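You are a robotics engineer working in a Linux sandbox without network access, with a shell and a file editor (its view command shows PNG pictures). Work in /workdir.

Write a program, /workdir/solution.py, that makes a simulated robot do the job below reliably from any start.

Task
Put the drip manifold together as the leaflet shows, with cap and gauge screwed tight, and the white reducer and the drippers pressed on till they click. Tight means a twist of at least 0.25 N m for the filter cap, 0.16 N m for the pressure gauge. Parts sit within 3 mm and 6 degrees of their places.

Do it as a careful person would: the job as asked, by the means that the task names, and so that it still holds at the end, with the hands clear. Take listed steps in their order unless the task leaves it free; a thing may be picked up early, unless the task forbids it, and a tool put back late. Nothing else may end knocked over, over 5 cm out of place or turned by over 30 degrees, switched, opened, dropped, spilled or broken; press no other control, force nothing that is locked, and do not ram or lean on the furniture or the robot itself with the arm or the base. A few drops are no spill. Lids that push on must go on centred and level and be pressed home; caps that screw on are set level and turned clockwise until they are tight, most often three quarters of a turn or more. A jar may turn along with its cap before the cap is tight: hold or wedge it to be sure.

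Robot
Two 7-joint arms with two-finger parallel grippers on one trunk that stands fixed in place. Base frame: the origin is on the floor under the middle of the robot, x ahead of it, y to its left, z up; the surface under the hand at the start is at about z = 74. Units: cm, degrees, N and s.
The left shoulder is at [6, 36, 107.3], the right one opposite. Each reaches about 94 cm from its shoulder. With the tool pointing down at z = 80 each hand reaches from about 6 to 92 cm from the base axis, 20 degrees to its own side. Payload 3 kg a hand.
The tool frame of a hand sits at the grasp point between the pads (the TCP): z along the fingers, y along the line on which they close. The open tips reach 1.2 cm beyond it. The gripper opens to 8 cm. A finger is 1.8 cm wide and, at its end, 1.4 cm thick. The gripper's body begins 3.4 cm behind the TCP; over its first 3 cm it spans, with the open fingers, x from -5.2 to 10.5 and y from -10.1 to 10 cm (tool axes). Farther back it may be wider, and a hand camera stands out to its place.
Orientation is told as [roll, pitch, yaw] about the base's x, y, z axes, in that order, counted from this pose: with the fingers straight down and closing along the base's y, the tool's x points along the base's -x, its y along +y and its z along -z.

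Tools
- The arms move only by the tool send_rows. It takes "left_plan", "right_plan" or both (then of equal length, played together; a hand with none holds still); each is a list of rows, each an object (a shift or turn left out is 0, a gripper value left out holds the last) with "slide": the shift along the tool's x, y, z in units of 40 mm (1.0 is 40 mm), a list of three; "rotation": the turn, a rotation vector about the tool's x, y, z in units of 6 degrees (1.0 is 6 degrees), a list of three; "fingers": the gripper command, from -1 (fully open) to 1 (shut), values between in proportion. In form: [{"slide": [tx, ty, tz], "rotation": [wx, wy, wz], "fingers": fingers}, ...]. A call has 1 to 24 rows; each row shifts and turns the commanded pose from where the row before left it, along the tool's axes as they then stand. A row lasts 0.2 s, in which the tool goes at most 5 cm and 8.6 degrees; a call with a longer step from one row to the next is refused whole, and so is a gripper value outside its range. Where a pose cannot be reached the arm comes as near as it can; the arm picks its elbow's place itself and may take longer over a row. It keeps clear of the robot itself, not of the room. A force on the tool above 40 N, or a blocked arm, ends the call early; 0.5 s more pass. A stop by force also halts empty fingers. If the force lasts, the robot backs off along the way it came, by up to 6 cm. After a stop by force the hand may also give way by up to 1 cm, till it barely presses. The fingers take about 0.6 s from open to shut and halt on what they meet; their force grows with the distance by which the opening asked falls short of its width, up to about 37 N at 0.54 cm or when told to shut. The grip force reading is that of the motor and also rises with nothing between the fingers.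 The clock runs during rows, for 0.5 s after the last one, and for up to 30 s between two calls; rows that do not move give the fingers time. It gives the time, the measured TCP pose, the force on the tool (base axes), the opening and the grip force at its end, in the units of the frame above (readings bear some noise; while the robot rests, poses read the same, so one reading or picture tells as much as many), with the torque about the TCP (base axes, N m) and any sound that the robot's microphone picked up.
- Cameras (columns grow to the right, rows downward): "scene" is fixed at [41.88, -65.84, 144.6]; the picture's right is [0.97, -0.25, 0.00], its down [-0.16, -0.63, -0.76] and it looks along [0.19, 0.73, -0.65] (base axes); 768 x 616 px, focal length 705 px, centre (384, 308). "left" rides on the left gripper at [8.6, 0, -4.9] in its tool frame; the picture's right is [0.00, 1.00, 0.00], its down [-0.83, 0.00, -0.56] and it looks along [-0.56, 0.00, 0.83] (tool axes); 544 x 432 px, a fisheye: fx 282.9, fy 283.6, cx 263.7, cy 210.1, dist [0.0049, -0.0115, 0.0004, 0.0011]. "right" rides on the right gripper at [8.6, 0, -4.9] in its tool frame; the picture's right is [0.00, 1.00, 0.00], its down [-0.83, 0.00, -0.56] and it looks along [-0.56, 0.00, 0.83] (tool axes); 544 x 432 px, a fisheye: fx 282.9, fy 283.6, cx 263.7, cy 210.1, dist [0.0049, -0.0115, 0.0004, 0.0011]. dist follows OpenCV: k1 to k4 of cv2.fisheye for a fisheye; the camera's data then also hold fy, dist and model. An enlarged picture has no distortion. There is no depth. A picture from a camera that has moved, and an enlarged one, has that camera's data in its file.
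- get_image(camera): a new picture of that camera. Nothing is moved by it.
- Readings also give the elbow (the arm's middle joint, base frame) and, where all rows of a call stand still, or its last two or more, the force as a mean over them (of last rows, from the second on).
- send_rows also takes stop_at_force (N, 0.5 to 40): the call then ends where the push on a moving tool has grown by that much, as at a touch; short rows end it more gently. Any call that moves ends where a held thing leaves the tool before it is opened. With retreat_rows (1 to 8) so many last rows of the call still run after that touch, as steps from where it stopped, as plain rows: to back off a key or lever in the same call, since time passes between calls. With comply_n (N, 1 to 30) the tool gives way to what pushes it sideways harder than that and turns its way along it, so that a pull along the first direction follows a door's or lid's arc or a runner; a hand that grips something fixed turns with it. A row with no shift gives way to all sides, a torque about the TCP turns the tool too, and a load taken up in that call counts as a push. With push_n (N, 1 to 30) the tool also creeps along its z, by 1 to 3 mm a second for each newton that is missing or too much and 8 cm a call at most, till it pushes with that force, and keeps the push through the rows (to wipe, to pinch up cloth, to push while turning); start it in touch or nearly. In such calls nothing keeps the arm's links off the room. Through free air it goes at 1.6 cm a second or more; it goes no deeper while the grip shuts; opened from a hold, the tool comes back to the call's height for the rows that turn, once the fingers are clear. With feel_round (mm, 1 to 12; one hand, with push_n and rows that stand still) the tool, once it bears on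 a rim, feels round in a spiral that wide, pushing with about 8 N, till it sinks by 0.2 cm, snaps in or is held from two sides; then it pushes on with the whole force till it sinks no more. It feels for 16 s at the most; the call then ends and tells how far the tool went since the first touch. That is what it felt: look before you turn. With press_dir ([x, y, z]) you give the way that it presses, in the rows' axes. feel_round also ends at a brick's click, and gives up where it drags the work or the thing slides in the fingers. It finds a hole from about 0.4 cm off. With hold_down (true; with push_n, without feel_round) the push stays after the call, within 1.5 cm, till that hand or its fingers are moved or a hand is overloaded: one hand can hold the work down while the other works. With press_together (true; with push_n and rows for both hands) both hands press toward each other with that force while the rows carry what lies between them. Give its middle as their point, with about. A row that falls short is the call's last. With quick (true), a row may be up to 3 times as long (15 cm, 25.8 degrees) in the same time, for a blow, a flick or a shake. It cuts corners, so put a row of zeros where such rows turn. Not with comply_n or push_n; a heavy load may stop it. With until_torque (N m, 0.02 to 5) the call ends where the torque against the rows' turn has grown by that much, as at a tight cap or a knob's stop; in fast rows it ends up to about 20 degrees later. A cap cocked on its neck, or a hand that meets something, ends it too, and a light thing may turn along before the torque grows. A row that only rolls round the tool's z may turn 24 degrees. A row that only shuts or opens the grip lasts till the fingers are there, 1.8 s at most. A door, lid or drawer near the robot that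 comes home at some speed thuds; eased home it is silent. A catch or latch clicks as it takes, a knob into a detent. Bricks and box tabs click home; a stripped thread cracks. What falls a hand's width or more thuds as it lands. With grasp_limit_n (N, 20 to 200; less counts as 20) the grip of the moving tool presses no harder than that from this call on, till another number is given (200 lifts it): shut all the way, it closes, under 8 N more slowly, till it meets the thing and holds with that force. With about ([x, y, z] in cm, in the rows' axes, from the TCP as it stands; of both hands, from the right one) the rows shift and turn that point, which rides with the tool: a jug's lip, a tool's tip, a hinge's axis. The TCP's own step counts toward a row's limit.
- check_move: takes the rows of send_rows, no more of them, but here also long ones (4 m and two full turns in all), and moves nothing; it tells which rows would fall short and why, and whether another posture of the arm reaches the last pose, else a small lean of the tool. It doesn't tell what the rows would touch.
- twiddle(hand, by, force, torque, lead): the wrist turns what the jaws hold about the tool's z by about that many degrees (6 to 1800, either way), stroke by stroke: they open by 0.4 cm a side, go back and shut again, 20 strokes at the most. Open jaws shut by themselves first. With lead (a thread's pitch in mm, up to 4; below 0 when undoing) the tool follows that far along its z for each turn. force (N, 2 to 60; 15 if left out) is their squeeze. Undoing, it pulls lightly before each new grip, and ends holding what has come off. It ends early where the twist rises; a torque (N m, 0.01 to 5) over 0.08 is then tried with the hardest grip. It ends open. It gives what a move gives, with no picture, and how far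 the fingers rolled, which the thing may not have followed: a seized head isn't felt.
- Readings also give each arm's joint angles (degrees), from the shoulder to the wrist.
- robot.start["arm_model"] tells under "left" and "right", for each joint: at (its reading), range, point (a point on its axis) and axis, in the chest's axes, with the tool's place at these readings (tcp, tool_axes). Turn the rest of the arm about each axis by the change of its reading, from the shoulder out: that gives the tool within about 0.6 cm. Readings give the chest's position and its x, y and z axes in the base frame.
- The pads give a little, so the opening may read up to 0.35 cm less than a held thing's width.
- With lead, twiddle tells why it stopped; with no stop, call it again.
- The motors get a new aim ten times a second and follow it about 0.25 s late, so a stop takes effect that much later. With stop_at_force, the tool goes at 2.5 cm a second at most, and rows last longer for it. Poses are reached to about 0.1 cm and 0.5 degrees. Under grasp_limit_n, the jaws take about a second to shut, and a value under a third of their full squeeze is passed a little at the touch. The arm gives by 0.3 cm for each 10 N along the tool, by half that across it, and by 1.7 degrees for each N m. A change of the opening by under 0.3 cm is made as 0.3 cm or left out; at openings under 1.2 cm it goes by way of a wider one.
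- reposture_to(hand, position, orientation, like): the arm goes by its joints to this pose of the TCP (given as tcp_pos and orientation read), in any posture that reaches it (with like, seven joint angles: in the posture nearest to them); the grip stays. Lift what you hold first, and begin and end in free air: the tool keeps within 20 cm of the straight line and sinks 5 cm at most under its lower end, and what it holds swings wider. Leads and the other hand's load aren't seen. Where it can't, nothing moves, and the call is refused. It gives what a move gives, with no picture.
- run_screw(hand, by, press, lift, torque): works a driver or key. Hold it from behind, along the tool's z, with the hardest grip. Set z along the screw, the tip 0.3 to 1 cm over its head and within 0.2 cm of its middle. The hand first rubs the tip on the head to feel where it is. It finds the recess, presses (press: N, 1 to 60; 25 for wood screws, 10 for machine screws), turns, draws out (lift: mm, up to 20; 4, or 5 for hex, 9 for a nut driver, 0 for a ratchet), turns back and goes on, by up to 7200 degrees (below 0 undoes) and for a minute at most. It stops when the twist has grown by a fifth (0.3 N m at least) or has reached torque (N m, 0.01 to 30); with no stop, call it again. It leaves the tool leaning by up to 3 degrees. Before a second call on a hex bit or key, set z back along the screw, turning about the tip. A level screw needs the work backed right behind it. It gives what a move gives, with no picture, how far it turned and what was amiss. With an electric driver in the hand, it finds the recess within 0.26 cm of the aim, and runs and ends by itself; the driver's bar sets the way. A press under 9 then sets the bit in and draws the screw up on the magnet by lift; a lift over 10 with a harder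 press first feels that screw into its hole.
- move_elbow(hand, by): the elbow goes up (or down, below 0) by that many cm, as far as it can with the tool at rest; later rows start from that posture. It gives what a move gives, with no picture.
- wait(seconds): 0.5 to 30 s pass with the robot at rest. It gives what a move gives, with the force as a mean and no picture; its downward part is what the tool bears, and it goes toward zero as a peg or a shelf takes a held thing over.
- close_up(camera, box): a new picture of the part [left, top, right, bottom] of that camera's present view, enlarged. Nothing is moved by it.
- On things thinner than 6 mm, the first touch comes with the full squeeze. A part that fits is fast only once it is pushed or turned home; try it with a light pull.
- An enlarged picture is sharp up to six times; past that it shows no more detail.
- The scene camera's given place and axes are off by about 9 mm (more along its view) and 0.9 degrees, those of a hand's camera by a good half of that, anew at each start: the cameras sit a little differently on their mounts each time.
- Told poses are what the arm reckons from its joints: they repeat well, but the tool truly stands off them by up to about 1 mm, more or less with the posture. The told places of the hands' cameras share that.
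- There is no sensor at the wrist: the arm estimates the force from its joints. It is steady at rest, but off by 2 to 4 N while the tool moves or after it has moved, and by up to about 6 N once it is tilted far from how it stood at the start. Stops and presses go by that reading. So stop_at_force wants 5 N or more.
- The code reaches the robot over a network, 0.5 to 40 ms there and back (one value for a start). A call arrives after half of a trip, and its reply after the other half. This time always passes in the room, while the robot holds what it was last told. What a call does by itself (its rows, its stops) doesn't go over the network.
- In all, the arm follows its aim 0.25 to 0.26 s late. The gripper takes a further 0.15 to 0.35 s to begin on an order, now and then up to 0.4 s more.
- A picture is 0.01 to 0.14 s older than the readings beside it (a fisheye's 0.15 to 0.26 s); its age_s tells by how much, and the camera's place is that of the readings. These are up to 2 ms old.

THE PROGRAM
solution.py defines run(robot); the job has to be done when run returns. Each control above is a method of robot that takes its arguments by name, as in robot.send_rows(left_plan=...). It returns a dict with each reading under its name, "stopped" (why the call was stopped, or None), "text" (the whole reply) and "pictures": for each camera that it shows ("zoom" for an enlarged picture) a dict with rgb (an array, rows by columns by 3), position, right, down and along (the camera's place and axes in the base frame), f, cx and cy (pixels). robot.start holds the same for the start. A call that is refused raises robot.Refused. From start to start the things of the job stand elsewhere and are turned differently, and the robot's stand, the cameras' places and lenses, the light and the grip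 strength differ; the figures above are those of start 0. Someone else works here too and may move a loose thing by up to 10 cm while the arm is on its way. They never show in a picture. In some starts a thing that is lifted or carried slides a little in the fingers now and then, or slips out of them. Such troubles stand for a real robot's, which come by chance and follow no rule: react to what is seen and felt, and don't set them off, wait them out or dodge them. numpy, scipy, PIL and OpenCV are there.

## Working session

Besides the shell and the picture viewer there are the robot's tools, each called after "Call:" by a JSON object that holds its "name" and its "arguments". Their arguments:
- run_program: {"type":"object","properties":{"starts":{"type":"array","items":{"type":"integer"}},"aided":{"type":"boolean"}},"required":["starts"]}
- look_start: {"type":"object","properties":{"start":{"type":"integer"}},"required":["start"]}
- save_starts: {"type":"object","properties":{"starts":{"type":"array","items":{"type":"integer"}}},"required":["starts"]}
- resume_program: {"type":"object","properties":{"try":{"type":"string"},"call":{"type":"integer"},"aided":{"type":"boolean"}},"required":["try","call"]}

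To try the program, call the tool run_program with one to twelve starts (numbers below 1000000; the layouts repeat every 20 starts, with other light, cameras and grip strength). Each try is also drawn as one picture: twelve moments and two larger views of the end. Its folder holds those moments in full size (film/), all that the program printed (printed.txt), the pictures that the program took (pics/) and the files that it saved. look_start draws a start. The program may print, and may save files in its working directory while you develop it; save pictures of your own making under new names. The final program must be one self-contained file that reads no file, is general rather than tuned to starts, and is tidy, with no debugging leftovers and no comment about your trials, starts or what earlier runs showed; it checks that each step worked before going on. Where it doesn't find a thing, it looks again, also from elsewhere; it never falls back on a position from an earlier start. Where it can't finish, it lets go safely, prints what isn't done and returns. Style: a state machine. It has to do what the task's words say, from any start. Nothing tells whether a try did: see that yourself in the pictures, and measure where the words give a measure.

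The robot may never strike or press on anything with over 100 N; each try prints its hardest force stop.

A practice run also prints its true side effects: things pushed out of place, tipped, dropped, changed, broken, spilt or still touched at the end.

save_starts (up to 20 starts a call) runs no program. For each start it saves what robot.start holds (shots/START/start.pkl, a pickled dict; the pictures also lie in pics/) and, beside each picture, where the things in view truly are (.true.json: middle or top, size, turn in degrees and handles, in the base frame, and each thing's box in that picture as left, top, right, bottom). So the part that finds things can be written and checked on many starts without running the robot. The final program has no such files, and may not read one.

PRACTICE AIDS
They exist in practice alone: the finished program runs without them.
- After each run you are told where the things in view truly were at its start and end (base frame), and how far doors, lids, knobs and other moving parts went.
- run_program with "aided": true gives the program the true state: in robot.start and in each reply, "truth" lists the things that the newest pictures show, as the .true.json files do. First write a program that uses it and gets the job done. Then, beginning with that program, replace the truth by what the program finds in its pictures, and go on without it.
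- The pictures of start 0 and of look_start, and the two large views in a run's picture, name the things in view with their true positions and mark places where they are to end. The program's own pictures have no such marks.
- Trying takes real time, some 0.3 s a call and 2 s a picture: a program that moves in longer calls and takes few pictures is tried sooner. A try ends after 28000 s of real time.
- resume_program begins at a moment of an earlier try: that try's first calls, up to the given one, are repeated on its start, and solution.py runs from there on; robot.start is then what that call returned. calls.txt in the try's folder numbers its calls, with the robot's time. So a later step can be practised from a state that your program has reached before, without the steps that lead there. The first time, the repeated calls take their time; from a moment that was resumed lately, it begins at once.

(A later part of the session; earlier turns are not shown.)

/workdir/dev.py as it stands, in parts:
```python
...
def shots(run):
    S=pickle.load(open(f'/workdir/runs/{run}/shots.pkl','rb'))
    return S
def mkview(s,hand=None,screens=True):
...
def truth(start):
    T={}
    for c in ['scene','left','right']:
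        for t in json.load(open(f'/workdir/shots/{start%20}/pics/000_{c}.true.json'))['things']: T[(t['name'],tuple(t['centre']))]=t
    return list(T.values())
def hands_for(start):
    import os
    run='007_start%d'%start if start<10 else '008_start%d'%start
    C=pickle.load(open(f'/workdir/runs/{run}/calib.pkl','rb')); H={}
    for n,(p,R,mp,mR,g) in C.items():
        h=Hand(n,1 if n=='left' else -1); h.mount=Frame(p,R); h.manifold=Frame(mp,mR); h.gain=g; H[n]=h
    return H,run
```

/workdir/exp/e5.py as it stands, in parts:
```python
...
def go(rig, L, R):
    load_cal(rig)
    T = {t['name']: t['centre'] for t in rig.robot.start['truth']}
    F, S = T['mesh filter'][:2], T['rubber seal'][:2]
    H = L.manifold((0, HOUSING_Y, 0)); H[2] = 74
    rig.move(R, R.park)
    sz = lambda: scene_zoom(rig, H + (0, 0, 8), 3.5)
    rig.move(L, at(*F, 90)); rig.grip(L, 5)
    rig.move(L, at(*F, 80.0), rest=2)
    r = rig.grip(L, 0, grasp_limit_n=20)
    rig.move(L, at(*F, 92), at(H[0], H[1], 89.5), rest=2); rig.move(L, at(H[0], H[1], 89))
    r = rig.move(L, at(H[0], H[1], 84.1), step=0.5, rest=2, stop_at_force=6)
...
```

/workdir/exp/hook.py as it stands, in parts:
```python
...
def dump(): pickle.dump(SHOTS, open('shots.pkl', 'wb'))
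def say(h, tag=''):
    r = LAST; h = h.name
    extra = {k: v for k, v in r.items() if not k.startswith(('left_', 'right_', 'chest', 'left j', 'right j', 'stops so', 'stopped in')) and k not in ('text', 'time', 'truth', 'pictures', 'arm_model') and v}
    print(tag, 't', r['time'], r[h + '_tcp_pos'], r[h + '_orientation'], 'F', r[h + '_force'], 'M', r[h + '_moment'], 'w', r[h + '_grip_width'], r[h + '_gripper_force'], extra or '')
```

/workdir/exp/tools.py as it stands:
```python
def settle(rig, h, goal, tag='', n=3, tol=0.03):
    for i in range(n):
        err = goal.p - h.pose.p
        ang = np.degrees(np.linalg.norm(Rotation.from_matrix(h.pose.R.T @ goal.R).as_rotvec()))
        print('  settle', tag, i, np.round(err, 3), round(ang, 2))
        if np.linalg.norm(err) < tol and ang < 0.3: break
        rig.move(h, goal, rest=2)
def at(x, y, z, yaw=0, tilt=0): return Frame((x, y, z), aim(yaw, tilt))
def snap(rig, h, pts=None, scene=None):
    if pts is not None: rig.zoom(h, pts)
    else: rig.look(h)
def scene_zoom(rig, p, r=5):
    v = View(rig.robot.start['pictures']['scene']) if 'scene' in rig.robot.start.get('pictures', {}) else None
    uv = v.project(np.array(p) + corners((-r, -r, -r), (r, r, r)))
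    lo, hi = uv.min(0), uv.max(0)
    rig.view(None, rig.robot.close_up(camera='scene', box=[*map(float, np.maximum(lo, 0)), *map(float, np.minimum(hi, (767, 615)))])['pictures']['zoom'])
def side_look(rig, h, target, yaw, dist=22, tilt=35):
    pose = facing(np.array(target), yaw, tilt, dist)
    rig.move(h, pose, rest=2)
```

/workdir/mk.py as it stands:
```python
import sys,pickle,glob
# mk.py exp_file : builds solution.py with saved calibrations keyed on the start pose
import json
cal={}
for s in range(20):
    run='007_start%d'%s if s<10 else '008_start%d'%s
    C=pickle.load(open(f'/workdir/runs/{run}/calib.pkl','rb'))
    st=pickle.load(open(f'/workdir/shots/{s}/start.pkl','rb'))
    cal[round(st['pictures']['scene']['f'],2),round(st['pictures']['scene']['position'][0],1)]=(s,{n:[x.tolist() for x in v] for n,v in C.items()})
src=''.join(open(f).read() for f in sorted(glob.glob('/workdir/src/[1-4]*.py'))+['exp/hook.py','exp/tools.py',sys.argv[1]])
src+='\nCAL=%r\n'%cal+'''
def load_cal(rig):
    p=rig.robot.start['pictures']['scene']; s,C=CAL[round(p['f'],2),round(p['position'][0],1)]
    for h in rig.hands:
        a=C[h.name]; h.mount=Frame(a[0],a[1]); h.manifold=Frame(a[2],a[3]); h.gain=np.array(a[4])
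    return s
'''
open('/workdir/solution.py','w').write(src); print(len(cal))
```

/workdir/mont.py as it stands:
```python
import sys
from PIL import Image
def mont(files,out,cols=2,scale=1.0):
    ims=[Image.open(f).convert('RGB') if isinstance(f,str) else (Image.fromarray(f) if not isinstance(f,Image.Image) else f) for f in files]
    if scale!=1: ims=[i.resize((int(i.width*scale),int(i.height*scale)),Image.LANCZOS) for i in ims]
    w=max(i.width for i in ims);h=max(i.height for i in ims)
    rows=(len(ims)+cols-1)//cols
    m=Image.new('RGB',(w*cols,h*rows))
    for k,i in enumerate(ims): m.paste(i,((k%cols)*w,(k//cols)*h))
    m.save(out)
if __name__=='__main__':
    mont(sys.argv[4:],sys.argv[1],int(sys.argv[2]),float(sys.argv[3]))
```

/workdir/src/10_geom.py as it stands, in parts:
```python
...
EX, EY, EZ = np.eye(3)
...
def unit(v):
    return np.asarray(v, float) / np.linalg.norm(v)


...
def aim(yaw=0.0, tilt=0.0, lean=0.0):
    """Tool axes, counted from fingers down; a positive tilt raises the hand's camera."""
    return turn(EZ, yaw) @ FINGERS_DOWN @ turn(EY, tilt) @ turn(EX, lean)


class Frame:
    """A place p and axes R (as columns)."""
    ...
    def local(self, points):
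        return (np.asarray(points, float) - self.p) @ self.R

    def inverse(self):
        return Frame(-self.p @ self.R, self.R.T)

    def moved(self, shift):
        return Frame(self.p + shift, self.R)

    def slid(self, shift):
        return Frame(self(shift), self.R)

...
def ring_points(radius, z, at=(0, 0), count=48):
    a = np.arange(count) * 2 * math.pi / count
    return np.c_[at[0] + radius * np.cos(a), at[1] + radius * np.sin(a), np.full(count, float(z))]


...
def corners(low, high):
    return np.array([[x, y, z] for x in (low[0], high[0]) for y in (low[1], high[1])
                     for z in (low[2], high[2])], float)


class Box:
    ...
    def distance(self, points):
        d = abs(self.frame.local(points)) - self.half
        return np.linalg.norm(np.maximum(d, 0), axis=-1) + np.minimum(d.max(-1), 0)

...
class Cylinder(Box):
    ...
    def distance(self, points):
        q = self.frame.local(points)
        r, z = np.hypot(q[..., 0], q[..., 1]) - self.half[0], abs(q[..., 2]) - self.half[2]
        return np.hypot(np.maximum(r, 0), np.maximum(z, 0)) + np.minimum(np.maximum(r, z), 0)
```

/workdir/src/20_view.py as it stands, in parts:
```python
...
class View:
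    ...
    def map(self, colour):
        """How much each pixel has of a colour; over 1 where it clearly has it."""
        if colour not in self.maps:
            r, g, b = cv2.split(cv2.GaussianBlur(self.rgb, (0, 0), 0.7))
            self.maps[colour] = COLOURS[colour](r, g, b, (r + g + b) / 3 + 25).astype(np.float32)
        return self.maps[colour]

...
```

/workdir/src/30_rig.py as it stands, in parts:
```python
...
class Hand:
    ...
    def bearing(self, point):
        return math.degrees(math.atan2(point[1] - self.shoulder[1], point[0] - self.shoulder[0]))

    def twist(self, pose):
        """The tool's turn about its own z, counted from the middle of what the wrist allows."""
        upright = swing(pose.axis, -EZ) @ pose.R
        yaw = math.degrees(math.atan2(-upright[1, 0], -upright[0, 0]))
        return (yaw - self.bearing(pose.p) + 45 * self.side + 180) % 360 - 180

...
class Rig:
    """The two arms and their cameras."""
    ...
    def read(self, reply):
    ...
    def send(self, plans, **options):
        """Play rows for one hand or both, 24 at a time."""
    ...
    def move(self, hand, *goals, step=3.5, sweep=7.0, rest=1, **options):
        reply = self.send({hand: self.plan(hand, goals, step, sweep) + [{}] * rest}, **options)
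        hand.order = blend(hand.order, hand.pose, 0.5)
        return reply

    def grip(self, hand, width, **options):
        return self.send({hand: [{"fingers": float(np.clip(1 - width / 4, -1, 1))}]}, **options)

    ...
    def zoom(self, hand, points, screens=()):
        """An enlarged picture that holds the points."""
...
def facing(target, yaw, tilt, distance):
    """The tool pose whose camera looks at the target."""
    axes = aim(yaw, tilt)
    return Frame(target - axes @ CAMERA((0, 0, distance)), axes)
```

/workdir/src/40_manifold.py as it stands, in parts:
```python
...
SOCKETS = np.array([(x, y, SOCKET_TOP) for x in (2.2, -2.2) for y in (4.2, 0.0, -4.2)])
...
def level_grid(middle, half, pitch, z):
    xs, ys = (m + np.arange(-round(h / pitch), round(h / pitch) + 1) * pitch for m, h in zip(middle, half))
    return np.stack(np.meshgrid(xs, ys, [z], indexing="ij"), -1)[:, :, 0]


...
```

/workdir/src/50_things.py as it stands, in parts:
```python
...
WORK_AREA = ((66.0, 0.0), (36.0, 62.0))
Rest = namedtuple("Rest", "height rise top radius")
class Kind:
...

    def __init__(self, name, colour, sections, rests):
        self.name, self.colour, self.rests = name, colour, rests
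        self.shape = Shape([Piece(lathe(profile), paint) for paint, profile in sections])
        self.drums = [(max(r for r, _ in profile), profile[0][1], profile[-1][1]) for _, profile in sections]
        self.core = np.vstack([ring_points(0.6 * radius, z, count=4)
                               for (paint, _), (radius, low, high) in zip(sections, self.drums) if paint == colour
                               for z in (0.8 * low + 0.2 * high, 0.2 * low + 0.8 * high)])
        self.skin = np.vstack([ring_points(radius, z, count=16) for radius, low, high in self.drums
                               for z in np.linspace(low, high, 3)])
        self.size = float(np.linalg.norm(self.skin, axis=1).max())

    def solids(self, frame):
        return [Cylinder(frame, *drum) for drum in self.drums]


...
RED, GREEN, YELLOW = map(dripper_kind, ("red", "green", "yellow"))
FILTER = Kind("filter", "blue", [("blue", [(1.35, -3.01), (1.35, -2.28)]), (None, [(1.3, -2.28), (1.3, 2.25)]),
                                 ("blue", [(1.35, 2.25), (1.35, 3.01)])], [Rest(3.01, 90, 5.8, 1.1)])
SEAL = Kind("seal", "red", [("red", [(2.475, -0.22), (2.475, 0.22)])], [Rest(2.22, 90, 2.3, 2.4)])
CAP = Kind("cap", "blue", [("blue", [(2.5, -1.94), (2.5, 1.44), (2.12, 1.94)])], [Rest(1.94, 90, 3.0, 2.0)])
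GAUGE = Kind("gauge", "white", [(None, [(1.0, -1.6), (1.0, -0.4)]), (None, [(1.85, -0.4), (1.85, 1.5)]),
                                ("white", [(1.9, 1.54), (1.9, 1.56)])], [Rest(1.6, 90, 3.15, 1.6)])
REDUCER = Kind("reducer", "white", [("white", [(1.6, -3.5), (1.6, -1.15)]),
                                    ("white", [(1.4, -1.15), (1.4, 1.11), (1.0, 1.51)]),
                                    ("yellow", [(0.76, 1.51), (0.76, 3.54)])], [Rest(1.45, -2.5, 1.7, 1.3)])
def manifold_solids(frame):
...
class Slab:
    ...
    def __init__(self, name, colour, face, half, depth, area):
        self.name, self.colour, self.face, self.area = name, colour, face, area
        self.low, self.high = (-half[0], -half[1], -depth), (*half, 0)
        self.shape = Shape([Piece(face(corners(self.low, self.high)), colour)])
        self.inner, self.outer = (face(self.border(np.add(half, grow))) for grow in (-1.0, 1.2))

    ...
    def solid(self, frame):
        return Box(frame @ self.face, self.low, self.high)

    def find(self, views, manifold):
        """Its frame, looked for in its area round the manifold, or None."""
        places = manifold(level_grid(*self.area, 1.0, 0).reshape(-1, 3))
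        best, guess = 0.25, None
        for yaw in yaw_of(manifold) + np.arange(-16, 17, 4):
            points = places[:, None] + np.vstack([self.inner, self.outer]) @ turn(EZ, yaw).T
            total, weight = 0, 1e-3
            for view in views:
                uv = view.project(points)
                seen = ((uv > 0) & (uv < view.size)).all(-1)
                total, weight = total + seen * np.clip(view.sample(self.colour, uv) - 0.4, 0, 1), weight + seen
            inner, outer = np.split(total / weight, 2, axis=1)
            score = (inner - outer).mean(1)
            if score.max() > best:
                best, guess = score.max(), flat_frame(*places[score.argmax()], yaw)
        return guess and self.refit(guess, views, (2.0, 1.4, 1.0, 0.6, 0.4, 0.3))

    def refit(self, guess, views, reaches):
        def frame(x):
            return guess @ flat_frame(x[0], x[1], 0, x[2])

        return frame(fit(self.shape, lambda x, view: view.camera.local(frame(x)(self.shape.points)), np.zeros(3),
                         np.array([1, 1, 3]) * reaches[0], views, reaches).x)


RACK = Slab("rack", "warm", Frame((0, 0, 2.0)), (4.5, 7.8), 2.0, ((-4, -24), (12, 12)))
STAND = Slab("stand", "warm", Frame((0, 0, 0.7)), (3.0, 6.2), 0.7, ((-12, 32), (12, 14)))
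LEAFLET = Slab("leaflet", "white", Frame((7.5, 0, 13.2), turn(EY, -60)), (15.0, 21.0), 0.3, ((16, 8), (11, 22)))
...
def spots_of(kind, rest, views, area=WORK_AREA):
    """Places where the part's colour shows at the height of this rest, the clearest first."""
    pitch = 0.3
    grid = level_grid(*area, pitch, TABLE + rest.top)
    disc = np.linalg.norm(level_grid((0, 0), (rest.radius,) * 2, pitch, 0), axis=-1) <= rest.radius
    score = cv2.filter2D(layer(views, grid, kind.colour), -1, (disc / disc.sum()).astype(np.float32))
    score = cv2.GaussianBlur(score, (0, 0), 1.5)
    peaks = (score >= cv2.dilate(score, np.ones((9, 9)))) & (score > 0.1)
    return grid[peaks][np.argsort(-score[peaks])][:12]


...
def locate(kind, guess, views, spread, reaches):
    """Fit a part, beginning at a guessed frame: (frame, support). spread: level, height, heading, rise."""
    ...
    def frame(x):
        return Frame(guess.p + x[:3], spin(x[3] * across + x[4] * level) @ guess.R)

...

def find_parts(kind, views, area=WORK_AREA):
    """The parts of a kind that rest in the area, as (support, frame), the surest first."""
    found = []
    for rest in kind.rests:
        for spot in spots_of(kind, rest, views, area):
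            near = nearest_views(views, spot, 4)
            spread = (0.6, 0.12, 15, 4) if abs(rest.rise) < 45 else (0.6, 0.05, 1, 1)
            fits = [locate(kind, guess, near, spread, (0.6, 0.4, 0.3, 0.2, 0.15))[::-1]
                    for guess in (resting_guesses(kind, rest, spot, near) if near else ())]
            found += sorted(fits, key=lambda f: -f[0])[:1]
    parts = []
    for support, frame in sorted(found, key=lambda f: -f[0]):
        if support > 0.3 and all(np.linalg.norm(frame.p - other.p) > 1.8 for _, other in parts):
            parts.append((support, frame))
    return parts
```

View /workdir/v/b.png

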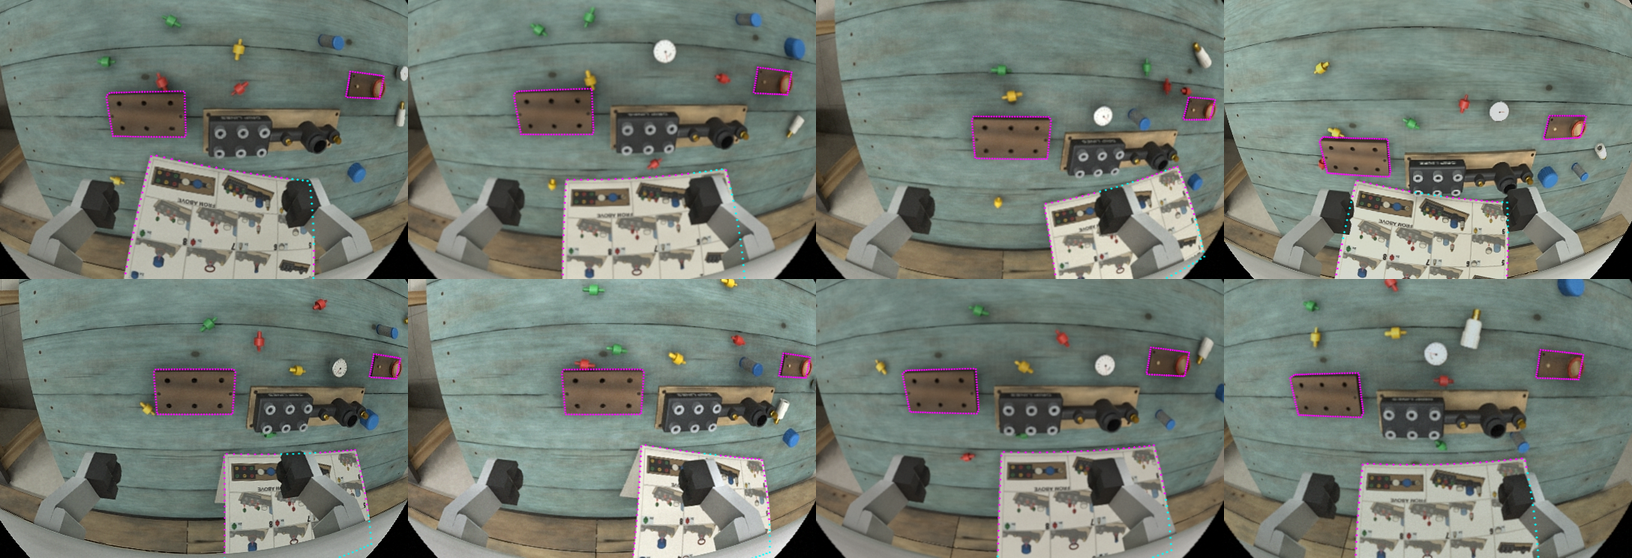

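```bash
cd /workdir && python3 - <<'E'
s=open('src/50_things.py').read()
s=s.replace("best, guess = 0.25, None","best, guess = 0.1, None").replace("        return guess and self.refit(","        self.score = best\n        return guess and self.refit(")
open('src/50_things.py','w').write(s)
E
cat > t9.py <<'E'
from dev import *
import time
KINDS={'mesh filter':[FILTER],'rubber seal':[SEAL],'filter cap':[CAP],'pressure gauge':[GAUGE],'pressure reducer':[REDUCER],'dripper':[RED,GREEN,YELLOW]}
for s in map(int,sys.argv[1:]):
    H,run=hands_for(s); S=shots(run); man=H['left'].manifold
    V=[mkview(x,H.get(x['cam'])) for x in S]
    V=[v for v in V if v.lens is not None]
    for v in V: v.screens+=manifold_solids(man)
    t=time.time()
    W=V[2:8]
    F={k:k.find(W,man) for k in (RACK,STAND,LEAFLET)}
    for v in V: v.screens+=[k.solid(f) for k,f in F.items()]
    T=truth(s); line=[]
    for name,kinds in KINDS.items():
        P=np.array([t['centre'] for t in T if t['name']==name])
        for k in kinds:
            found=find_parts(k,V); n=2 if name=='dripper' else 1
            out=[]
            for i,(sup,f) in enumerate(found):
                d=np.linalg.norm(P-f.p,axis=1).min()
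                out.append(('%.2f'%sup if d<0.5 else 'X%.2f(%d,%d;%.1f)'%(sup,*f.p[:2],d)))
            line.append(k.name[:3]+' '+','.join(out)+(' MISSING' if sum(o[0]!='X' for o in out[:n])<n else ''))
    print(s,'leaf %.2f'%LEAFLET.score,F[LEAFLET].p[:2].round(1),' | '.join(line),round(time.time()-t,1),flush=True)
E
(python3 t9.py $(seq 0 9) > v/a.txt & python3 t9.py $(seq 10 19) > v/b.txt; wait; cat v/a.txt v/b.txt)
```

```text
0 leaf 0.38 [88.7 13.3] fil 0.83 | sea  MISSING | cap 0.94 | gau 0.86,X0.45(52,40;23.5),X0.36(87,-4;35.5),X0.30(88,20;29.1) | red 0.86,X0.60(89,18;45.0),X0.59(89,5;52.7),X0.57(89,0;57.1) | red 1.00,0.95 | gre 0.98,0.97 | yel 0.95,0.92 6.2
1 leaf 0.50 [82.9 10.9] fil 0.81,X0.44(66,39;20.7) | sea  MISSING | cap 1.00 | gau 0.94,X0.36(56,16;19.3),X0.34(82,5;33.7) | red 0.89,X0.56(83,3;31.5),X0.49(83,15;28.3),X0.48(83,-3;35.5),X0.38(31,-60;82.9) | red 0.97,0.85 | gre 0.96,0.96 | yel 0.96,0.95 5.8
2 leaf 0.47 [ 79.8 -12.8] fil 0.86,X0.46(68,13;15.1) | sea  MISSING | cap 1.00 | gau 1.00,X0.39(49,4;31.2),X0.33(79,-18;48.4),X0.32(80,-5;35.8),X0.31(78,-25;54.8) | red 0.94,X0.61(80,-30;48.1),X0.60(80,-21;42.5),X0.59(80,-25;44.7),X0.56(80,-27;46.1),X0.55(80,-4;34.3),X0.53(80,-9;36.1) | red 0.98,0.97 | gre 0.99,0.95 | yel 0.96,0.96 6.3
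3 leaf 0.36 [ 88.2 -10.3] fil 0.88 | sea  MISSING | cap 0.99 | gau 0.98,X0.65(90,0;43.5),X0.59(83,22;27.7),X0.37(86,-20;56.7),X0.35(86,-24;59.6),X0.33(89,-2;44.5) | red 0.93,X0.64(88,-27;48.9),X0.60(89,-1;23.3),X0.55(89,-4;25.9),X0.51(88,-23;44.6),X0.50(89,-7;28.9),X0.33(54,27;29.9) | red 0.99,0.97 | gre 0.99,0.97 | yel 1.00,1.00 6.4
4 leaf 0.46 [87.7  3.2] fil 0.88,X0.39(54,39;39.1) | sea  MISSING | cap 1.00 | gau 0.85,X0.41(55,20;21.7),X0.34(86,-8;26.0) | red 0.90,X0.63(88,-4;40.2),X0.60(88,13;33.0),X0.53(88,8;34.4),X0.53(88,-9;43.7),X0.52(88,-11;45.3) | red 0.99,0.98 | gre 0.98,0.96 | yel 0.97,0.94 6.3
5 leaf 0.25 [91.2  2.8] fil 0.90,X0.38(57,14;33.1) | sea  MISSING | cap 1.00 | gau 0.91,X0.60(82,16;28.0) | red 0.82,X0.63(91,-14;34.3),X0.59(91,-4;25.0),X0.53(92,7;15.4) | red 0.97,0.97 | gre 0.98,0.95 | yel 1.00,0.99 6.2
6 leaf 0.33 [86.2  0.2] fil 0.90 | sea  MISSING | cap 1.00 | gau 0.98,X0.41(59,13;33.5),X0.39(88,7;54.0) | red 0.87,X0.62(83,-16;39.7),X0.61(89,10;32.0),X0.59(85,-7;34.6),X0.58(89,8;31.8),X0.57(84,-9;35.9),X0.53(88,4;31.8),X0.49(83,-14;38.4),X0.31(52,49;35.8) | red 0.99,0.96 | gre 0.97,0.94 | yel 0.97,0.96 6.8
7 leaf 0.37 [ 82.2 -11.1] fil 0.88,X0.44(85,20;35.3) | sea  MISSING | cap 1.00 | gau 1.00,X0.43(43,24;26.0),X0.31(81,-16;35.6) | red 0.92,X0.64(81,-28;66.6),X0.60(83,-5;51.8),X0.60(82,-18;59.5) | red 0.99,0.98 | gre 0.99,0.99 | yel 0.99,0.94 6.3
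8 leaf 0.53 [81.5 -9.4] fil 0.92,X0.41(63,25;29.4) | sea  MISSING | cap 1.00 | gau 0.89,X0.46(70,33;39.0),X0.32(78,-25;38.1) | red 0.99,X0.61(80,-26;61.8),X0.57(81,-23;58.4),X0.56(83,1;35.0),X0.53(82,-5;41.0) | red 0.99,0.97 | gre 0.97,0.97 | yel 0.97,0.93 6.7
9 leaf 0.38 [ 86.9 -14.2] fil 0.88,X0.35(82,10;34.8) | sea  MISSING | cap 1.00 | gau 0.92,X0.69(90,-3;28.6),X0.35(79,18;33.9) | red 0.92,X0.61(86,-31;50.9),X0.59(87,-21;41.1),X0.58(88,-6;26.5) | red 0.99,0.99 | gre 0.97,0.97 | yel 0.98,0.95 6.3
10 leaf 0.30 [80.2 12.6] fil 0.92,X0.32(46,33;32.8) | sea  MISSING | cap 0.99 | gau 0.98,X0.62(75,39;25.7),X0.36(80,7;26.8),X0.35(79,-4;34.2) | red 0.98,X0.64(80,21;20.2),X0.62(81,-4;45.7),X0.58(81,5;35.7) | red 1.00,0.99 | gre 0.99,0.93 | yel 0.99,0.99 5.9
11 leaf 0.38 [83.1 -2. ] fil 0.83,X0.35(56,10;23.1) | sea  MISSING | cap 0.99 | gau 0.86,X0.36(84,-17;34.1),X0.31(72,32;32.6) | red 0.98,X0.68(82,7;26.7),X0.66(87,-18;53.0),X0.57(85,-8;43.0),X0.55(86,-14;48.3),X0.51(83,1;32.2),X0.30(56,4;32.8) | red 0.99,0.99 | gre 1.00,0.99 | yel 0.98,0.98 6.1
12 leaf 0.40 [80.1 -7.1] fil 0.87,X0.43(81,29;38.9) | sea  MISSING | cap 0.99 | gau 0.98,X0.75(84,3;46.4),X0.54(66,42;14.4),X0.38(79,-12;56.0),X0.31(75,-23;64.7) | red 0.95,X0.63(77,-24;67.6),X0.58(83,1;44.6),X0.57(79,-14;58.6),X0.52(77,-21;64.8),X0.51(82,-3;48.6),X0.35(54,39;11.1) | red 0.98,0.97 | gre 1.00,0.99 | yel 1.00,0.96 6.4
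13 leaf 0.52 [82.8 -6.1] fil 0.83 | sea  MISSING | cap 0.99 | gau 0.89,X0.39(69,36;46.2),X0.36(83,1;31.8),X0.32(81,-20;32.6) | red 0.94,X0.65(84,3;36.7),X0.58(83,-13;51.9),X0.57(84,-22;61.0),X0.53(84,-19;57.9),X0.32(50,-5;46.9) | red 0.99,0.98 | gre 0.98,0.98 | yel 0.98,0.98 6.3
14 leaf 0.55 [86.1 11.7] fil 0.89 | sea  MISSING | cap 0.99 | gau 0.88,X0.41(49,29;32.1),X0.40(87,6;24.2),X0.33(88,-3;24.6) | red 0.85,X0.64(88,4;46.3),X0.62(90,-4;53.6),X0.61(84,21;37.2),X0.56(85,17;38.9),X0.53(89,-1;51.1) | red 1.00,0.99 | gre 0.97,0.96 | yel 0.99,0.98 6.2
15 leaf 0.49 [ 87.3 -13.2] fil 0.89,X0.33(81,17;11.2) | sea  MISSING | cap 1.00 | gau 0.94,X0.67(91,-2;28.9),X0.49(75,36;40.6) | red 0.99,X0.62(84,-30;68.6),X0.55(90,-4;44.5),X0.54(85,-28;66.5),X0.52(85,-24;62.7),X0.51(93,-2;43.5),X0.42(32,-15;69.6),X0.31(32,-43;92.9) | red 0.99,0.97 | gre 0.99,0.98 | yel 0.99,0.91 7.1
16 leaf 0.40 [82.8 10.5] fil 0.89,X0.36(72,29;23.8) | sea  MISSING | cap 0.99 | gau 0.88,X0.40(42,43;34.1),X0.37(84,17;25.6),X0.30(80,-6;29.5) | red 0.95,X0.67(84,15;49.3),X0.63(82,-6;63.0) | red 1.00,0.97 | gre 0.98,0.96 | yel 1.00,0.99 6.2
17 leaf 0.46 [83.6 11.9] fil 0.78,X0.42(79,40;33.8) | sea  MISSING | cap 0.98 | gau 0.95,X0.45(82,6;44.4),X0.40(86,18;35.6),X0.33(80,2;46.5),X0.32(69,30;17.0),X0.31(78,-4;53.1) | red 0.86,X0.68(87,22;18.1),X0.65(86,19;19.0),X0.61(82,4;28.8),X0.58(85,16;20.6),X0.57(81,0;33.4),X0.55(80,-5;37.3),X0.38(30,-60;100.4),X0.30(63,48;19.1) | red 0.93,0.92 | gre 0.98,0.92 | yel 0.92,0.89 7.1
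18 leaf 0.46 [81.2  0.8] fil 0.87,X0.37(64,44;25.7) | sea  MISSING | cap 1.00 | gau 0.90,X0.34(81,-4;22.8),X0.32(52,30;31.0) | red 0.99,X0.66(82,5;37.8),X0.64(82,9;35.1),X0.60(82,-16;54.4),X0.60(82,-7;47.4),X0.35(57,2;28.1) | red 1.00,0.95 | gre 1.00,0.99 | yel 0.99,0.98 6.7
19 leaf 0.52 [ 83.7 -10.8] fil 0.89,X0.39(40,12;35.2) | sea  MISSING | cap 0.99 | gau 0.86,X0.42(82,-26;29.2),X0.41(84,-2;30.6),X0.39(82,-21;27.4),X0.36(52,-8;6.5) | red 0.86,X0.60(84,-23;36.7),X0.55(84,-1;33.5) | red 1.00,0.99 | gre 1.00,0.98 | yel 0.97 MISSING 6.2
```

```bash
cd /workdir && python3 - <<'E'
s=open('src/50_things.py').read()
s=s.replace("""    def __init__(self, name, colour, sections, rests):
        self.name, self.colour, self.rests = name, colour, rests""","""    def __init__(self, name, colour, sections, rests, bore=0.0):
        self.name, self.colour, self.rests, self.bore = name, colour, rests, bore""")
s=s.replace("ring_points(0.6 * radius, z, count=4)","ring_points(0.55 * radius + 0.45 * bore, z, count=6)")
s=s.replace("[Rest(2.22, 90, 2.3, 2.4)])","[Rest(2.22, 90, 2.3, 2.45)], 1.92)")
s=s.replace("""    disc = np.linalg.norm(level_grid((0, 0), (rest.radius,) * 2, pitch, 0), axis=-1) <= rest.radius
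""","""    radii = np.linalg.norm(level_grid((0, 0), (rest.radius,) * 2, pitch, 0), axis=-1)
    disc = (radii <= rest.radius) & (radii >= kind.bore)
""")
s=s.replace("""    score = cv2.GaussianBlur(score, (0, 0), 1.5)
""","""    score = cv2.GaussianBlur(score, (0, 0), 0.6)
""")
s=s.replace("(score > 0.1)\n    return grid[peaks][np.argsort(-score[peaks])][:12]","(score > -0.3) & (abs(score) > 1e-3)\n    return grid[peaks][np.argsort(-score[peaks])]")
s=s.replace('''def find_parts(kind, views, area=WORK_AREA):
    """The parts of a kind that rest in the area, as (support, frame), the surest first."""
    found = []
    for rest in kind.rests:
        for spot in spots_of(kind, rest, views, area):
''','''def room(points, solids):
    """How far the points stay from the solids."""
    return min((float(solid.distance(points).min()) for solid in solids), default=99.0)


def find_parts(kind, views, fixed, area=WORK_AREA):
    """The parts of a kind that rest in the area, clear of what is fixed, as (support, frame), the surest first."""
    found = []
    for rest in kind.rests:
        for spot in [spot for spot in spots_of(kind, rest, views, area) if room(spot, fixed) > 0.3][:10]:
''')
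s=s.replace("""        if support > 0.3 and all(""","""        if support > 0.5 and room(frame(kind.skin), fixed) > -0.5 and all(""")
open('src/50_things.py','w').write(s)
s=open('t9.py').read()
s=s.replace("find_parts(k,V)","find_parts(k,V,fixed)").replace("    T=truth(s)","    fixed=manifold_solids(man)+[k.solid(f) for k,f in F.items()]+[Box(F[LEAFLET],(0,-21,0),(19,21,2))]\n    T=truth(s)")
open('t9.py','w').write(s)
E
(python3 t9.py $(seq 0 9) > v/a.txt & python3 t9.py $(seq 10 19) > v/b.txt; wait; cat v/a.txt v/b.txt)
```

```text
0 leaf 0.38 [88.7 13.3] fil 0.83 | sea 0.83 | cap 0.94 | gau 0.86 | red 0.86 | red 1.00,0.95,X0.51(65,37;45.9) | gre 0.98,0.97 | yel 0.95,0.92 7.8
1 leaf 0.50 [82.9 10.9] fil 0.82 | sea 0.99 | cap 1.00 | gau 0.94 | red 0.89 | red 0.98,0.85 | gre 0.96,0.96 | yel 0.96,0.95 7.7
2 leaf 0.47 [ 79.8 -12.8] fil 0.86 | sea 0.99 | cap 1.00 | gau 1.00 | red 0.94 | red 0.98,0.97 | gre 0.99,0.95 | yel 0.96,0.96 6.6
3 leaf 0.36 [ 88.2 -10.3] fil 0.88 | sea 0.99 | cap 0.99 | gau 0.98,X0.53(82,22;27.6) | red 0.92 | red 0.99,0.97 | gre 0.99,0.97 | yel 1.00,1.00 7.7
4 leaf 0.46 [87.7  3.2] fil 0.88 | sea 0.98 | cap 1.00 | gau 0.85 | red 0.90 | red 0.99,0.98 | gre 0.98,0.96 | yel 0.97,0.94 7.1
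5 leaf 0.25 [91.2  2.8] fil 0.90 | sea 1.00 | cap 1.00 | gau 0.91,X0.60(82,16;28.0) | red 0.83 | red 0.97,0.97 | gre 0.98,0.95 | yel 1.00,0.99 7.1
6 leaf 0.33 [86.2  0.2] fil 0.90 | sea 0.99 | cap 1.00 | gau 0.98 | red 0.87 | red 0.99,0.96 | gre 0.97,0.94 | yel 0.97,0.96 7.5
7 leaf 0.37 [ 82.2 -11.1] fil 0.88 | sea 0.99 | cap 1.00 | gau 1.00 | red 0.92 | red 0.99,0.98 | gre 0.99,0.99 | yel 0.99,0.94 6.5
8 leaf 0.53 [81.5 -9.4] fil 0.92 | sea 1.00 | cap 1.00 | gau 0.89 | red 0.99 | red 0.99,0.97,X0.51(59,16;27.5) | gre 0.97,0.97 | yel 0.97,0.95 7.3
9 leaf 0.38 [ 86.9 -14.2] fil 0.88 | sea 0.97 | cap 1.00 | gau 0.92 | red 0.92 | red 0.99,0.99 | gre 0.97,0.97 | yel 0.98,0.95 6.5
10 leaf 0.30 [80.2 12.6] fil 0.92 | sea 0.88 | cap 0.99 | gau 0.98,X0.62(75,39;25.7) | red 0.97 | red 1.00,0.99 | gre 0.98,0.93 | yel 0.99,0.99 6.9
11 leaf 0.38 [83.1 -2. ] fil 0.83 | sea 0.99 | cap 0.99 | gau 0.86 | red 0.97 | red 0.99,0.99 | gre 1.00,0.99 | yel 0.98,0.98 6.7
12 leaf 0.40 [80.1 -7.1] fil 0.86 | sea 1.00 | cap 0.99 | gau 0.98,X0.53(66,42;14.4) | red 0.95 | red 0.98,0.97 | gre 1.00,0.99 | yel 1.00,0.96 7.0
13 leaf 0.52 [82.8 -6.1] fil 0.83 | sea 0.99 | cap 0.99 | gau 0.89 | red 0.94 | red 0.99,0.98 | gre 0.98,0.98 | yel 0.98,0.98 6.8
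14 leaf 0.55 [86.1 11.7] fil 0.89 | sea 1.00 | cap 0.99 | gau 0.88 | red 0.85 | red 1.00,0.99 | gre 0.97,0.96 | yel 0.99,0.98 7.1
15 leaf 0.49 [ 87.3 -13.2] fil 0.89 | sea 1.00 | cap 1.00 | gau 0.94 | red 0.99 | red 0.99,0.97 | gre 0.99,0.98 | yel 0.99,0.91 6.9
16 leaf 0.40 [82.8 10.5] fil 0.89 | sea 0.99 | cap 0.99 | gau 0.88 | red 0.95 | red 1.00,0.97 | gre 0.98,0.96 | yel 1.00,0.99 6.6
17 leaf 0.46 [83.6 11.9] fil 0.78 | sea 1.00 | cap 0.98 | gau 0.95 | red 0.85 | red 0.93,0.92 | gre 0.98,0.92 | yel 0.92,0.89 7.2
18 leaf 0.46 [81.2  0.8] fil 0.87 | sea 1.00 | cap 1.00 | gau 0.90 | red 0.97 | red 1.00,0.95 | gre 1.00,0.99 | yel 0.99,0.98 6.7
19 leaf 0.52 [ 83.7 -10.8] fil 0.90 | sea 1.00 | cap 0.99 | gau 0.86 | red 0.86 | red 1.00,0.99 | gre 1.00,0.98 | yel 0.99,0.97 6.6
```

```bash
cd /workdir && sed -i "s#src/\[1-4\]\*.py#src/[1-5]*.py#" mk.py
cat > exp/e6.py <<'E'
def run(robot):
    rig = Rig(robot); L, R = rig.hands
    try: go(rig, L, R)
    finally: dump()
def close_find(rig, h, p, kinds, fixed):
    rig.move(h, facing(np.array(p), h.bearing(p), 15, 22), rest=2)
    v = rig.zoom(h, np.array(p) + corners((-4, -4, -1), (4, 4, 2)), fixed)
    found = [(s, k, f) for k in kinds for s, f in find_parts(k, [v], fixed, (p[:2], (3, 3)))]
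    s, k, f = max(found, key=lambda t: t[0])
    f, s = locate(k, f, [v], (.2, .05, 5, 3), (.15, .1, .06, .04))
    print('found', k.name, f.p, f.axis, round(s, 2)); return k, f
def lying(f):
    y = unit(np.cross(EZ, f.axis)); return Frame(f.p, np.c_[np.cross(y, f.axis), y, f.axis])
def in_hand(rig, h, k, f, tag, spread=(.2, .2, 5, 5)):
    v = rig.zoom(h, f(corners((-2, -2, -k.size), (2, 2, k.size))))
    g, s = locate(k, f, [v], spread, (.4, .3, .2, .1, .06, .04))
    print(tag, 'shift', f.local(g.p), 'axis', (g.axis @ f.R), round(s, 2)); return g
def go(rig, L, R):
    st = load_cal(rig); fixed = manifold_solids(L.manifold)
    P = sorted([t['centre'] for t in rig.robot.start['truth'] if t['name'] == 'dripper'], key=lambda c: np.hypot(c[0] - 6, c[1] - 36))
    rig.move(R, R.park)
    for i, off in zip(range(3), (0, 0.12, 0.25)):
        k, f = close_find(rig, L, P[i], [RED, GREEN, YELLOW], fixed); f = lying(f)
        pose = f @ Frame((0, 0, -1.75), aim(0, -90)); pose.p[2] = 75.36
        print('twist', L.twist(pose))
        rig.move(L, pose.moved((0, 0, 14)), pose.moved((0, 0, 3))); rig.grip(L, 2.8)
        rig.move(L, pose, step=0.7, rest=2, stop_at_force=8); say(L, 'down')
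        rig.grip(L, 0, grasp_limit_n=25); say(L, 'grip')
        held = L.pose.inverse() @ f
        rig.move(L, pose.moved((0, 0, 14)))
        A = Frame((48, 0, 84.5), aim(-90, -45))
        rig.move(L, A.moved((0, 0, 5)), A, rest=2); say(L, 'A')
        f = L.pose @ held; y = L.pose.R[:, 1] * np.sign(L.pose.R[:, 1] @ f.R[:, 1])
        B = Frame(f((0, 0, 0.65)), aim(90, -45))
        rig.move(R, B.slid((0, 0, -16)).moved((0, 0, 4)), B.slid((0, 0, -5)), rest=2); rig.grip(R, 3.2)
        in_hand(rig, L, k, f, 'by A')
        f = in_hand(rig, R, k, f, 'by B'); scene_zoom(rig, f.p, 9)
        z = -f.axis; y = unit(B.R[:, 1] - z * (z @ B.R[:, 1]))
        B = Frame(f((0, 0, 0.65)), np.c_[np.cross(y, z), y, z])
        rig.move(R, B.slid((0, 0, -2.5)), B, step=0.7, rest=2, stop_at_force=8); say(R, 'at B')
        in_hand(rig, R, k, f, 'by B near')
        rig.grip(R, 0, grasp_limit_n=200); say(R, 'B grip'); say(L, 'A')
        rig.grip(L, 2.0); held = R.pose.inverse() @ f
        rig.move(L, L.pose.slid((0, 0, -5)), rest=2)
        in_hand(rig, L, k, R.pose @ held, 'B holds, by A')
        in_hand(rig, R, k, R.pose @ held, 'B holds, by B')
        rig.move(L, L.pose.slid((0, 0, -12)), L.park)
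        s = R.manifold(SOCKETS[3 + i]) + (0, off, 0)
        goal = Frame(s + (0, 0, 0.65 + 0.65), aim(0))
        rig.move(R, R.pose.moved((0, 0, 9)), goal.moved((0, 0, 12)), goal.moved((0, 0, 2.2)), rest=2)
        rig.move(R, goal.moved((0, 0, 1.7)), rest=2); say(R, 'over')
        in_hand(rig, R, k, R.pose @ held, 'over socket'); scene_zoom(rig, s, 3)
        for j in range(9):
            r = rig.send({R: [{'slide': [0, 0, 0.25 / 4]}, {}, {}, {}]}); say(R, 'step %.2f' % (R.pose.p[2] - goal.p[2]))
            if r['stopped'] or r.get('heard'): break
        scene_zoom(rig, s, 3)
        rig.grip(R, 2.8); rig.move(R, goal.moved((0, 0, 6)), rest=2)
        in_hand(rig, R, k, Frame(s + (0, 0, 0.65)), 'seated')
        rig.move(R, goal.moved((0, 0, 14)), R.park)
E
python3 mk.py exp/e6.py
```

```text
20
```

Call:
{"name": "run_program", "arguments": {"starts": [11], "aided": true}}

```text
start 11: the program ran to its end; ended at 227 s after 131 calls; force stops 0; side effects: none; picture: runs/021_start11/film.png
truly, at the start (base frame, cm): mesh filter middle [48.8, 32.7, 77.0], turned 62.0 degrees; rubber seal middle [58.0, 27.2, 76.2], turned -90.0 degrees; filter cap middle [57.3, 11.7, 75.9], turned -158.0 degrees; pressure gauge middle [58.1, 3.3, 75.6], turned -160.0 degrees; pressure reducer middle [74.2, 32.7, 75.5], turned 114.0 degrees; dripper middle [53.6, -5.8, 75.0], turned 145.0 degrees; dripper middle [47.4, -6.0, 75.0], turned -172.0 degrees; dripper middle [84.5, -33.6, 75.0], turned -42.0 degrees; dripper middle [52.9, -13.0, 75.0], turned -74.0 degrees; dripper middle [75.3, -31.0, 75.0], turned 30.0 degrees; dripper middle [75.7, -7.3, 75.0], turned 33.0 degrees
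truly, at the end (base frame, cm): mesh filter middle [48.8, 32.7, 77.0], turned 62.0 degrees; rubber seal middle [58.0, 27.2, 76.2], turned -90.0 degrees; filter cap middle [57.3, 11.7, 75.9], turned -158.0 degrees; pressure gauge middle [58.1, 3.3, 75.6], turned -160.0 degrees; pressure reducer middle [74.2, 32.7, 75.5], turned 114.0 degrees; dripper middle [66.8, -8.8, 80.7], turned 1.0 degrees; dripper middle [66.8, -4.6, 80.7], turned 10.0 degrees; dripper middle [84.5, -33.6, 75.0], turned -42.0 degrees; dripper middle [52.9, -13.0, 75.0], turned -74.0 degrees; dripper middle [75.3, -31.0, 75.0], turned 30.0 degrees; dripper middle [75.7, -7.3, 75.0], turned 33.0 degrees
28.2 
seated shift [ 0.06 -0.1   0.16] axis [-0.02  0.    1.  ] 0.85
found green dripper [ 53.02 -13.11  74.82] [-0.27  0.96 -0.08] 0.89
twist -162.51370450401282
down t 166.8 [53.36, -14.91, 87.34] [-0.1, 3.3, 113.9] F [-0.7, 2.6, -0.5] M [-0.4, 0.02, 0.11] w 2.78 0.1 
grip t 168.3 [53.36, -14.95, 87.35] [-0.1, 3.3, 113.8] F [-2.2, 1.9, -1.1] M [-0.4, -0.2, 0.16] w 0.0 21.8 
A t 176.3 [47.98, -0.04, 84.5] [0.2, -44.9, -90.0] F [-2.4, -0.1, -3.0] M [-0.19, -0.38, 0.23] w 0.0 21.8 
by A shift [0. 0. 0.] axis [-0. -0.  1.] 0.0
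by B shift [ 0.08 -0.14 -0.06] axis [ 0.02 -0.08  1.  ] 0.05
at B t 187.9 [47.32, -11.26, 78.02] [-12.3, -47.7, 89.6] F [-2.4, -2.1, 1.5] M [0.07, 0.24, 0.14] w 3.19 0.1 {'stopped': "stopped in row 14 (right hand): the force on the tool changed by as much as was asked; the commanded pose now lies on the row's line, as far along as the tool got"}
by B near shift [-0.05 -0.02  0.06] axis [-0.01 -0.01  1.  ] 0.04
B grip t 189.1 [47.32, -11.25, 78.02] [-12.3, -47.7, 89.6] F [-1.7, -1.4, -0.5] M [0.34, 0.15, 0.2] w 0.0 22.0 
A t 189.1 [47.98, -0.03, 84.5] [0.2, -44.9, -90.1] F [-0.3, -1.9, -0.8] M [0.01, -0.26, 0.13] w 0.0 21.9 
B holds, by A shift [0. 0. 0.] axis [ 0. -0.  1.] 0.0
B holds, by B shift [0. 0. 0.] axis [ 0. -0.  1.] 0.0
over t 206.4 [66.77, -12.78, 82.94] [0.2, -0.2, 0.2] F [-0.7, 0.2, -0.4] M [0.09, 0.02, 0.26] w 0.0 22.1 
over socket shift [-0.05  0.06  0.15] axis [-0.02  0.01  1.  ] 0.07
step 1.53 t 207.9 [66.76, -12.79, 82.68] [0.2, -0.1, 0.2] F [-0.6, 0.7, -0.4] M [0.07, 0.05, 0.34] w 0.0 21.4 
step 1.31 t 209.2 [66.78, -12.8, 82.46] [0.2, -0.1, 0.2] F [-0.6, 0.8, -0.6] M [0.06, 0.1, 0.22] w 0.0 21.8 
step 0.96 t 210.6 [66.8, -12.8, 82.11] [0.2, -0.1, 0.2] F [-0.6, 0.5, -0.2] M [0.12, 0.05, 0.29] w 0.0 21.8 
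step 0.77 t 211.9 [66.77, -12.8, 81.92] [0.2, -0.2, 0.2] F [-0.7, 0.8, -0.1] M [-0.1, 0.07, 0.32] w 0.0 21.4 
step 0.47 t 213.2 [66.79, -12.8, 81.62] [0.2, -0.1, 0.2] F [-1.2, 1.2, -0.4] M [-0.03, -0.04, 0.45] w 0.0 21.4 
step 0.27 t 214.6 [66.77, -12.81, 81.42] [0.2, -0.2, 0.2] F [-1.2, 1.1, -0.3] M [-0.05, -0.03, 0.42] w 0.0 21.5 
step 0.04 t 215.9 [66.8, -12.8, 81.19] [0.2, -0.2, 0.2] F [-1.1, 1.0, 0.2] M [-0.06, 0.04, 0.33] w 0.0 21.6 
step 0.01 t 217.2 [66.81, -12.8, 81.16] [0.1, -0.1, 0.2] F [-2.5, 0.3, 4.5] M [-0.08, 0.06, 0.33] w 0.0 21.7 
step 0.01 t 218.6 [66.81, -12.8, 81.16] [0.1, -0.1, 0.1] F [-4.5, -0.9, 11.0] M [-0.13, 0.13, 0.33] w 0.0 21.6 
seated shift [-0.1  -0.22 -0.05] axis [0.01 0.01 1.  ] 0.05
```

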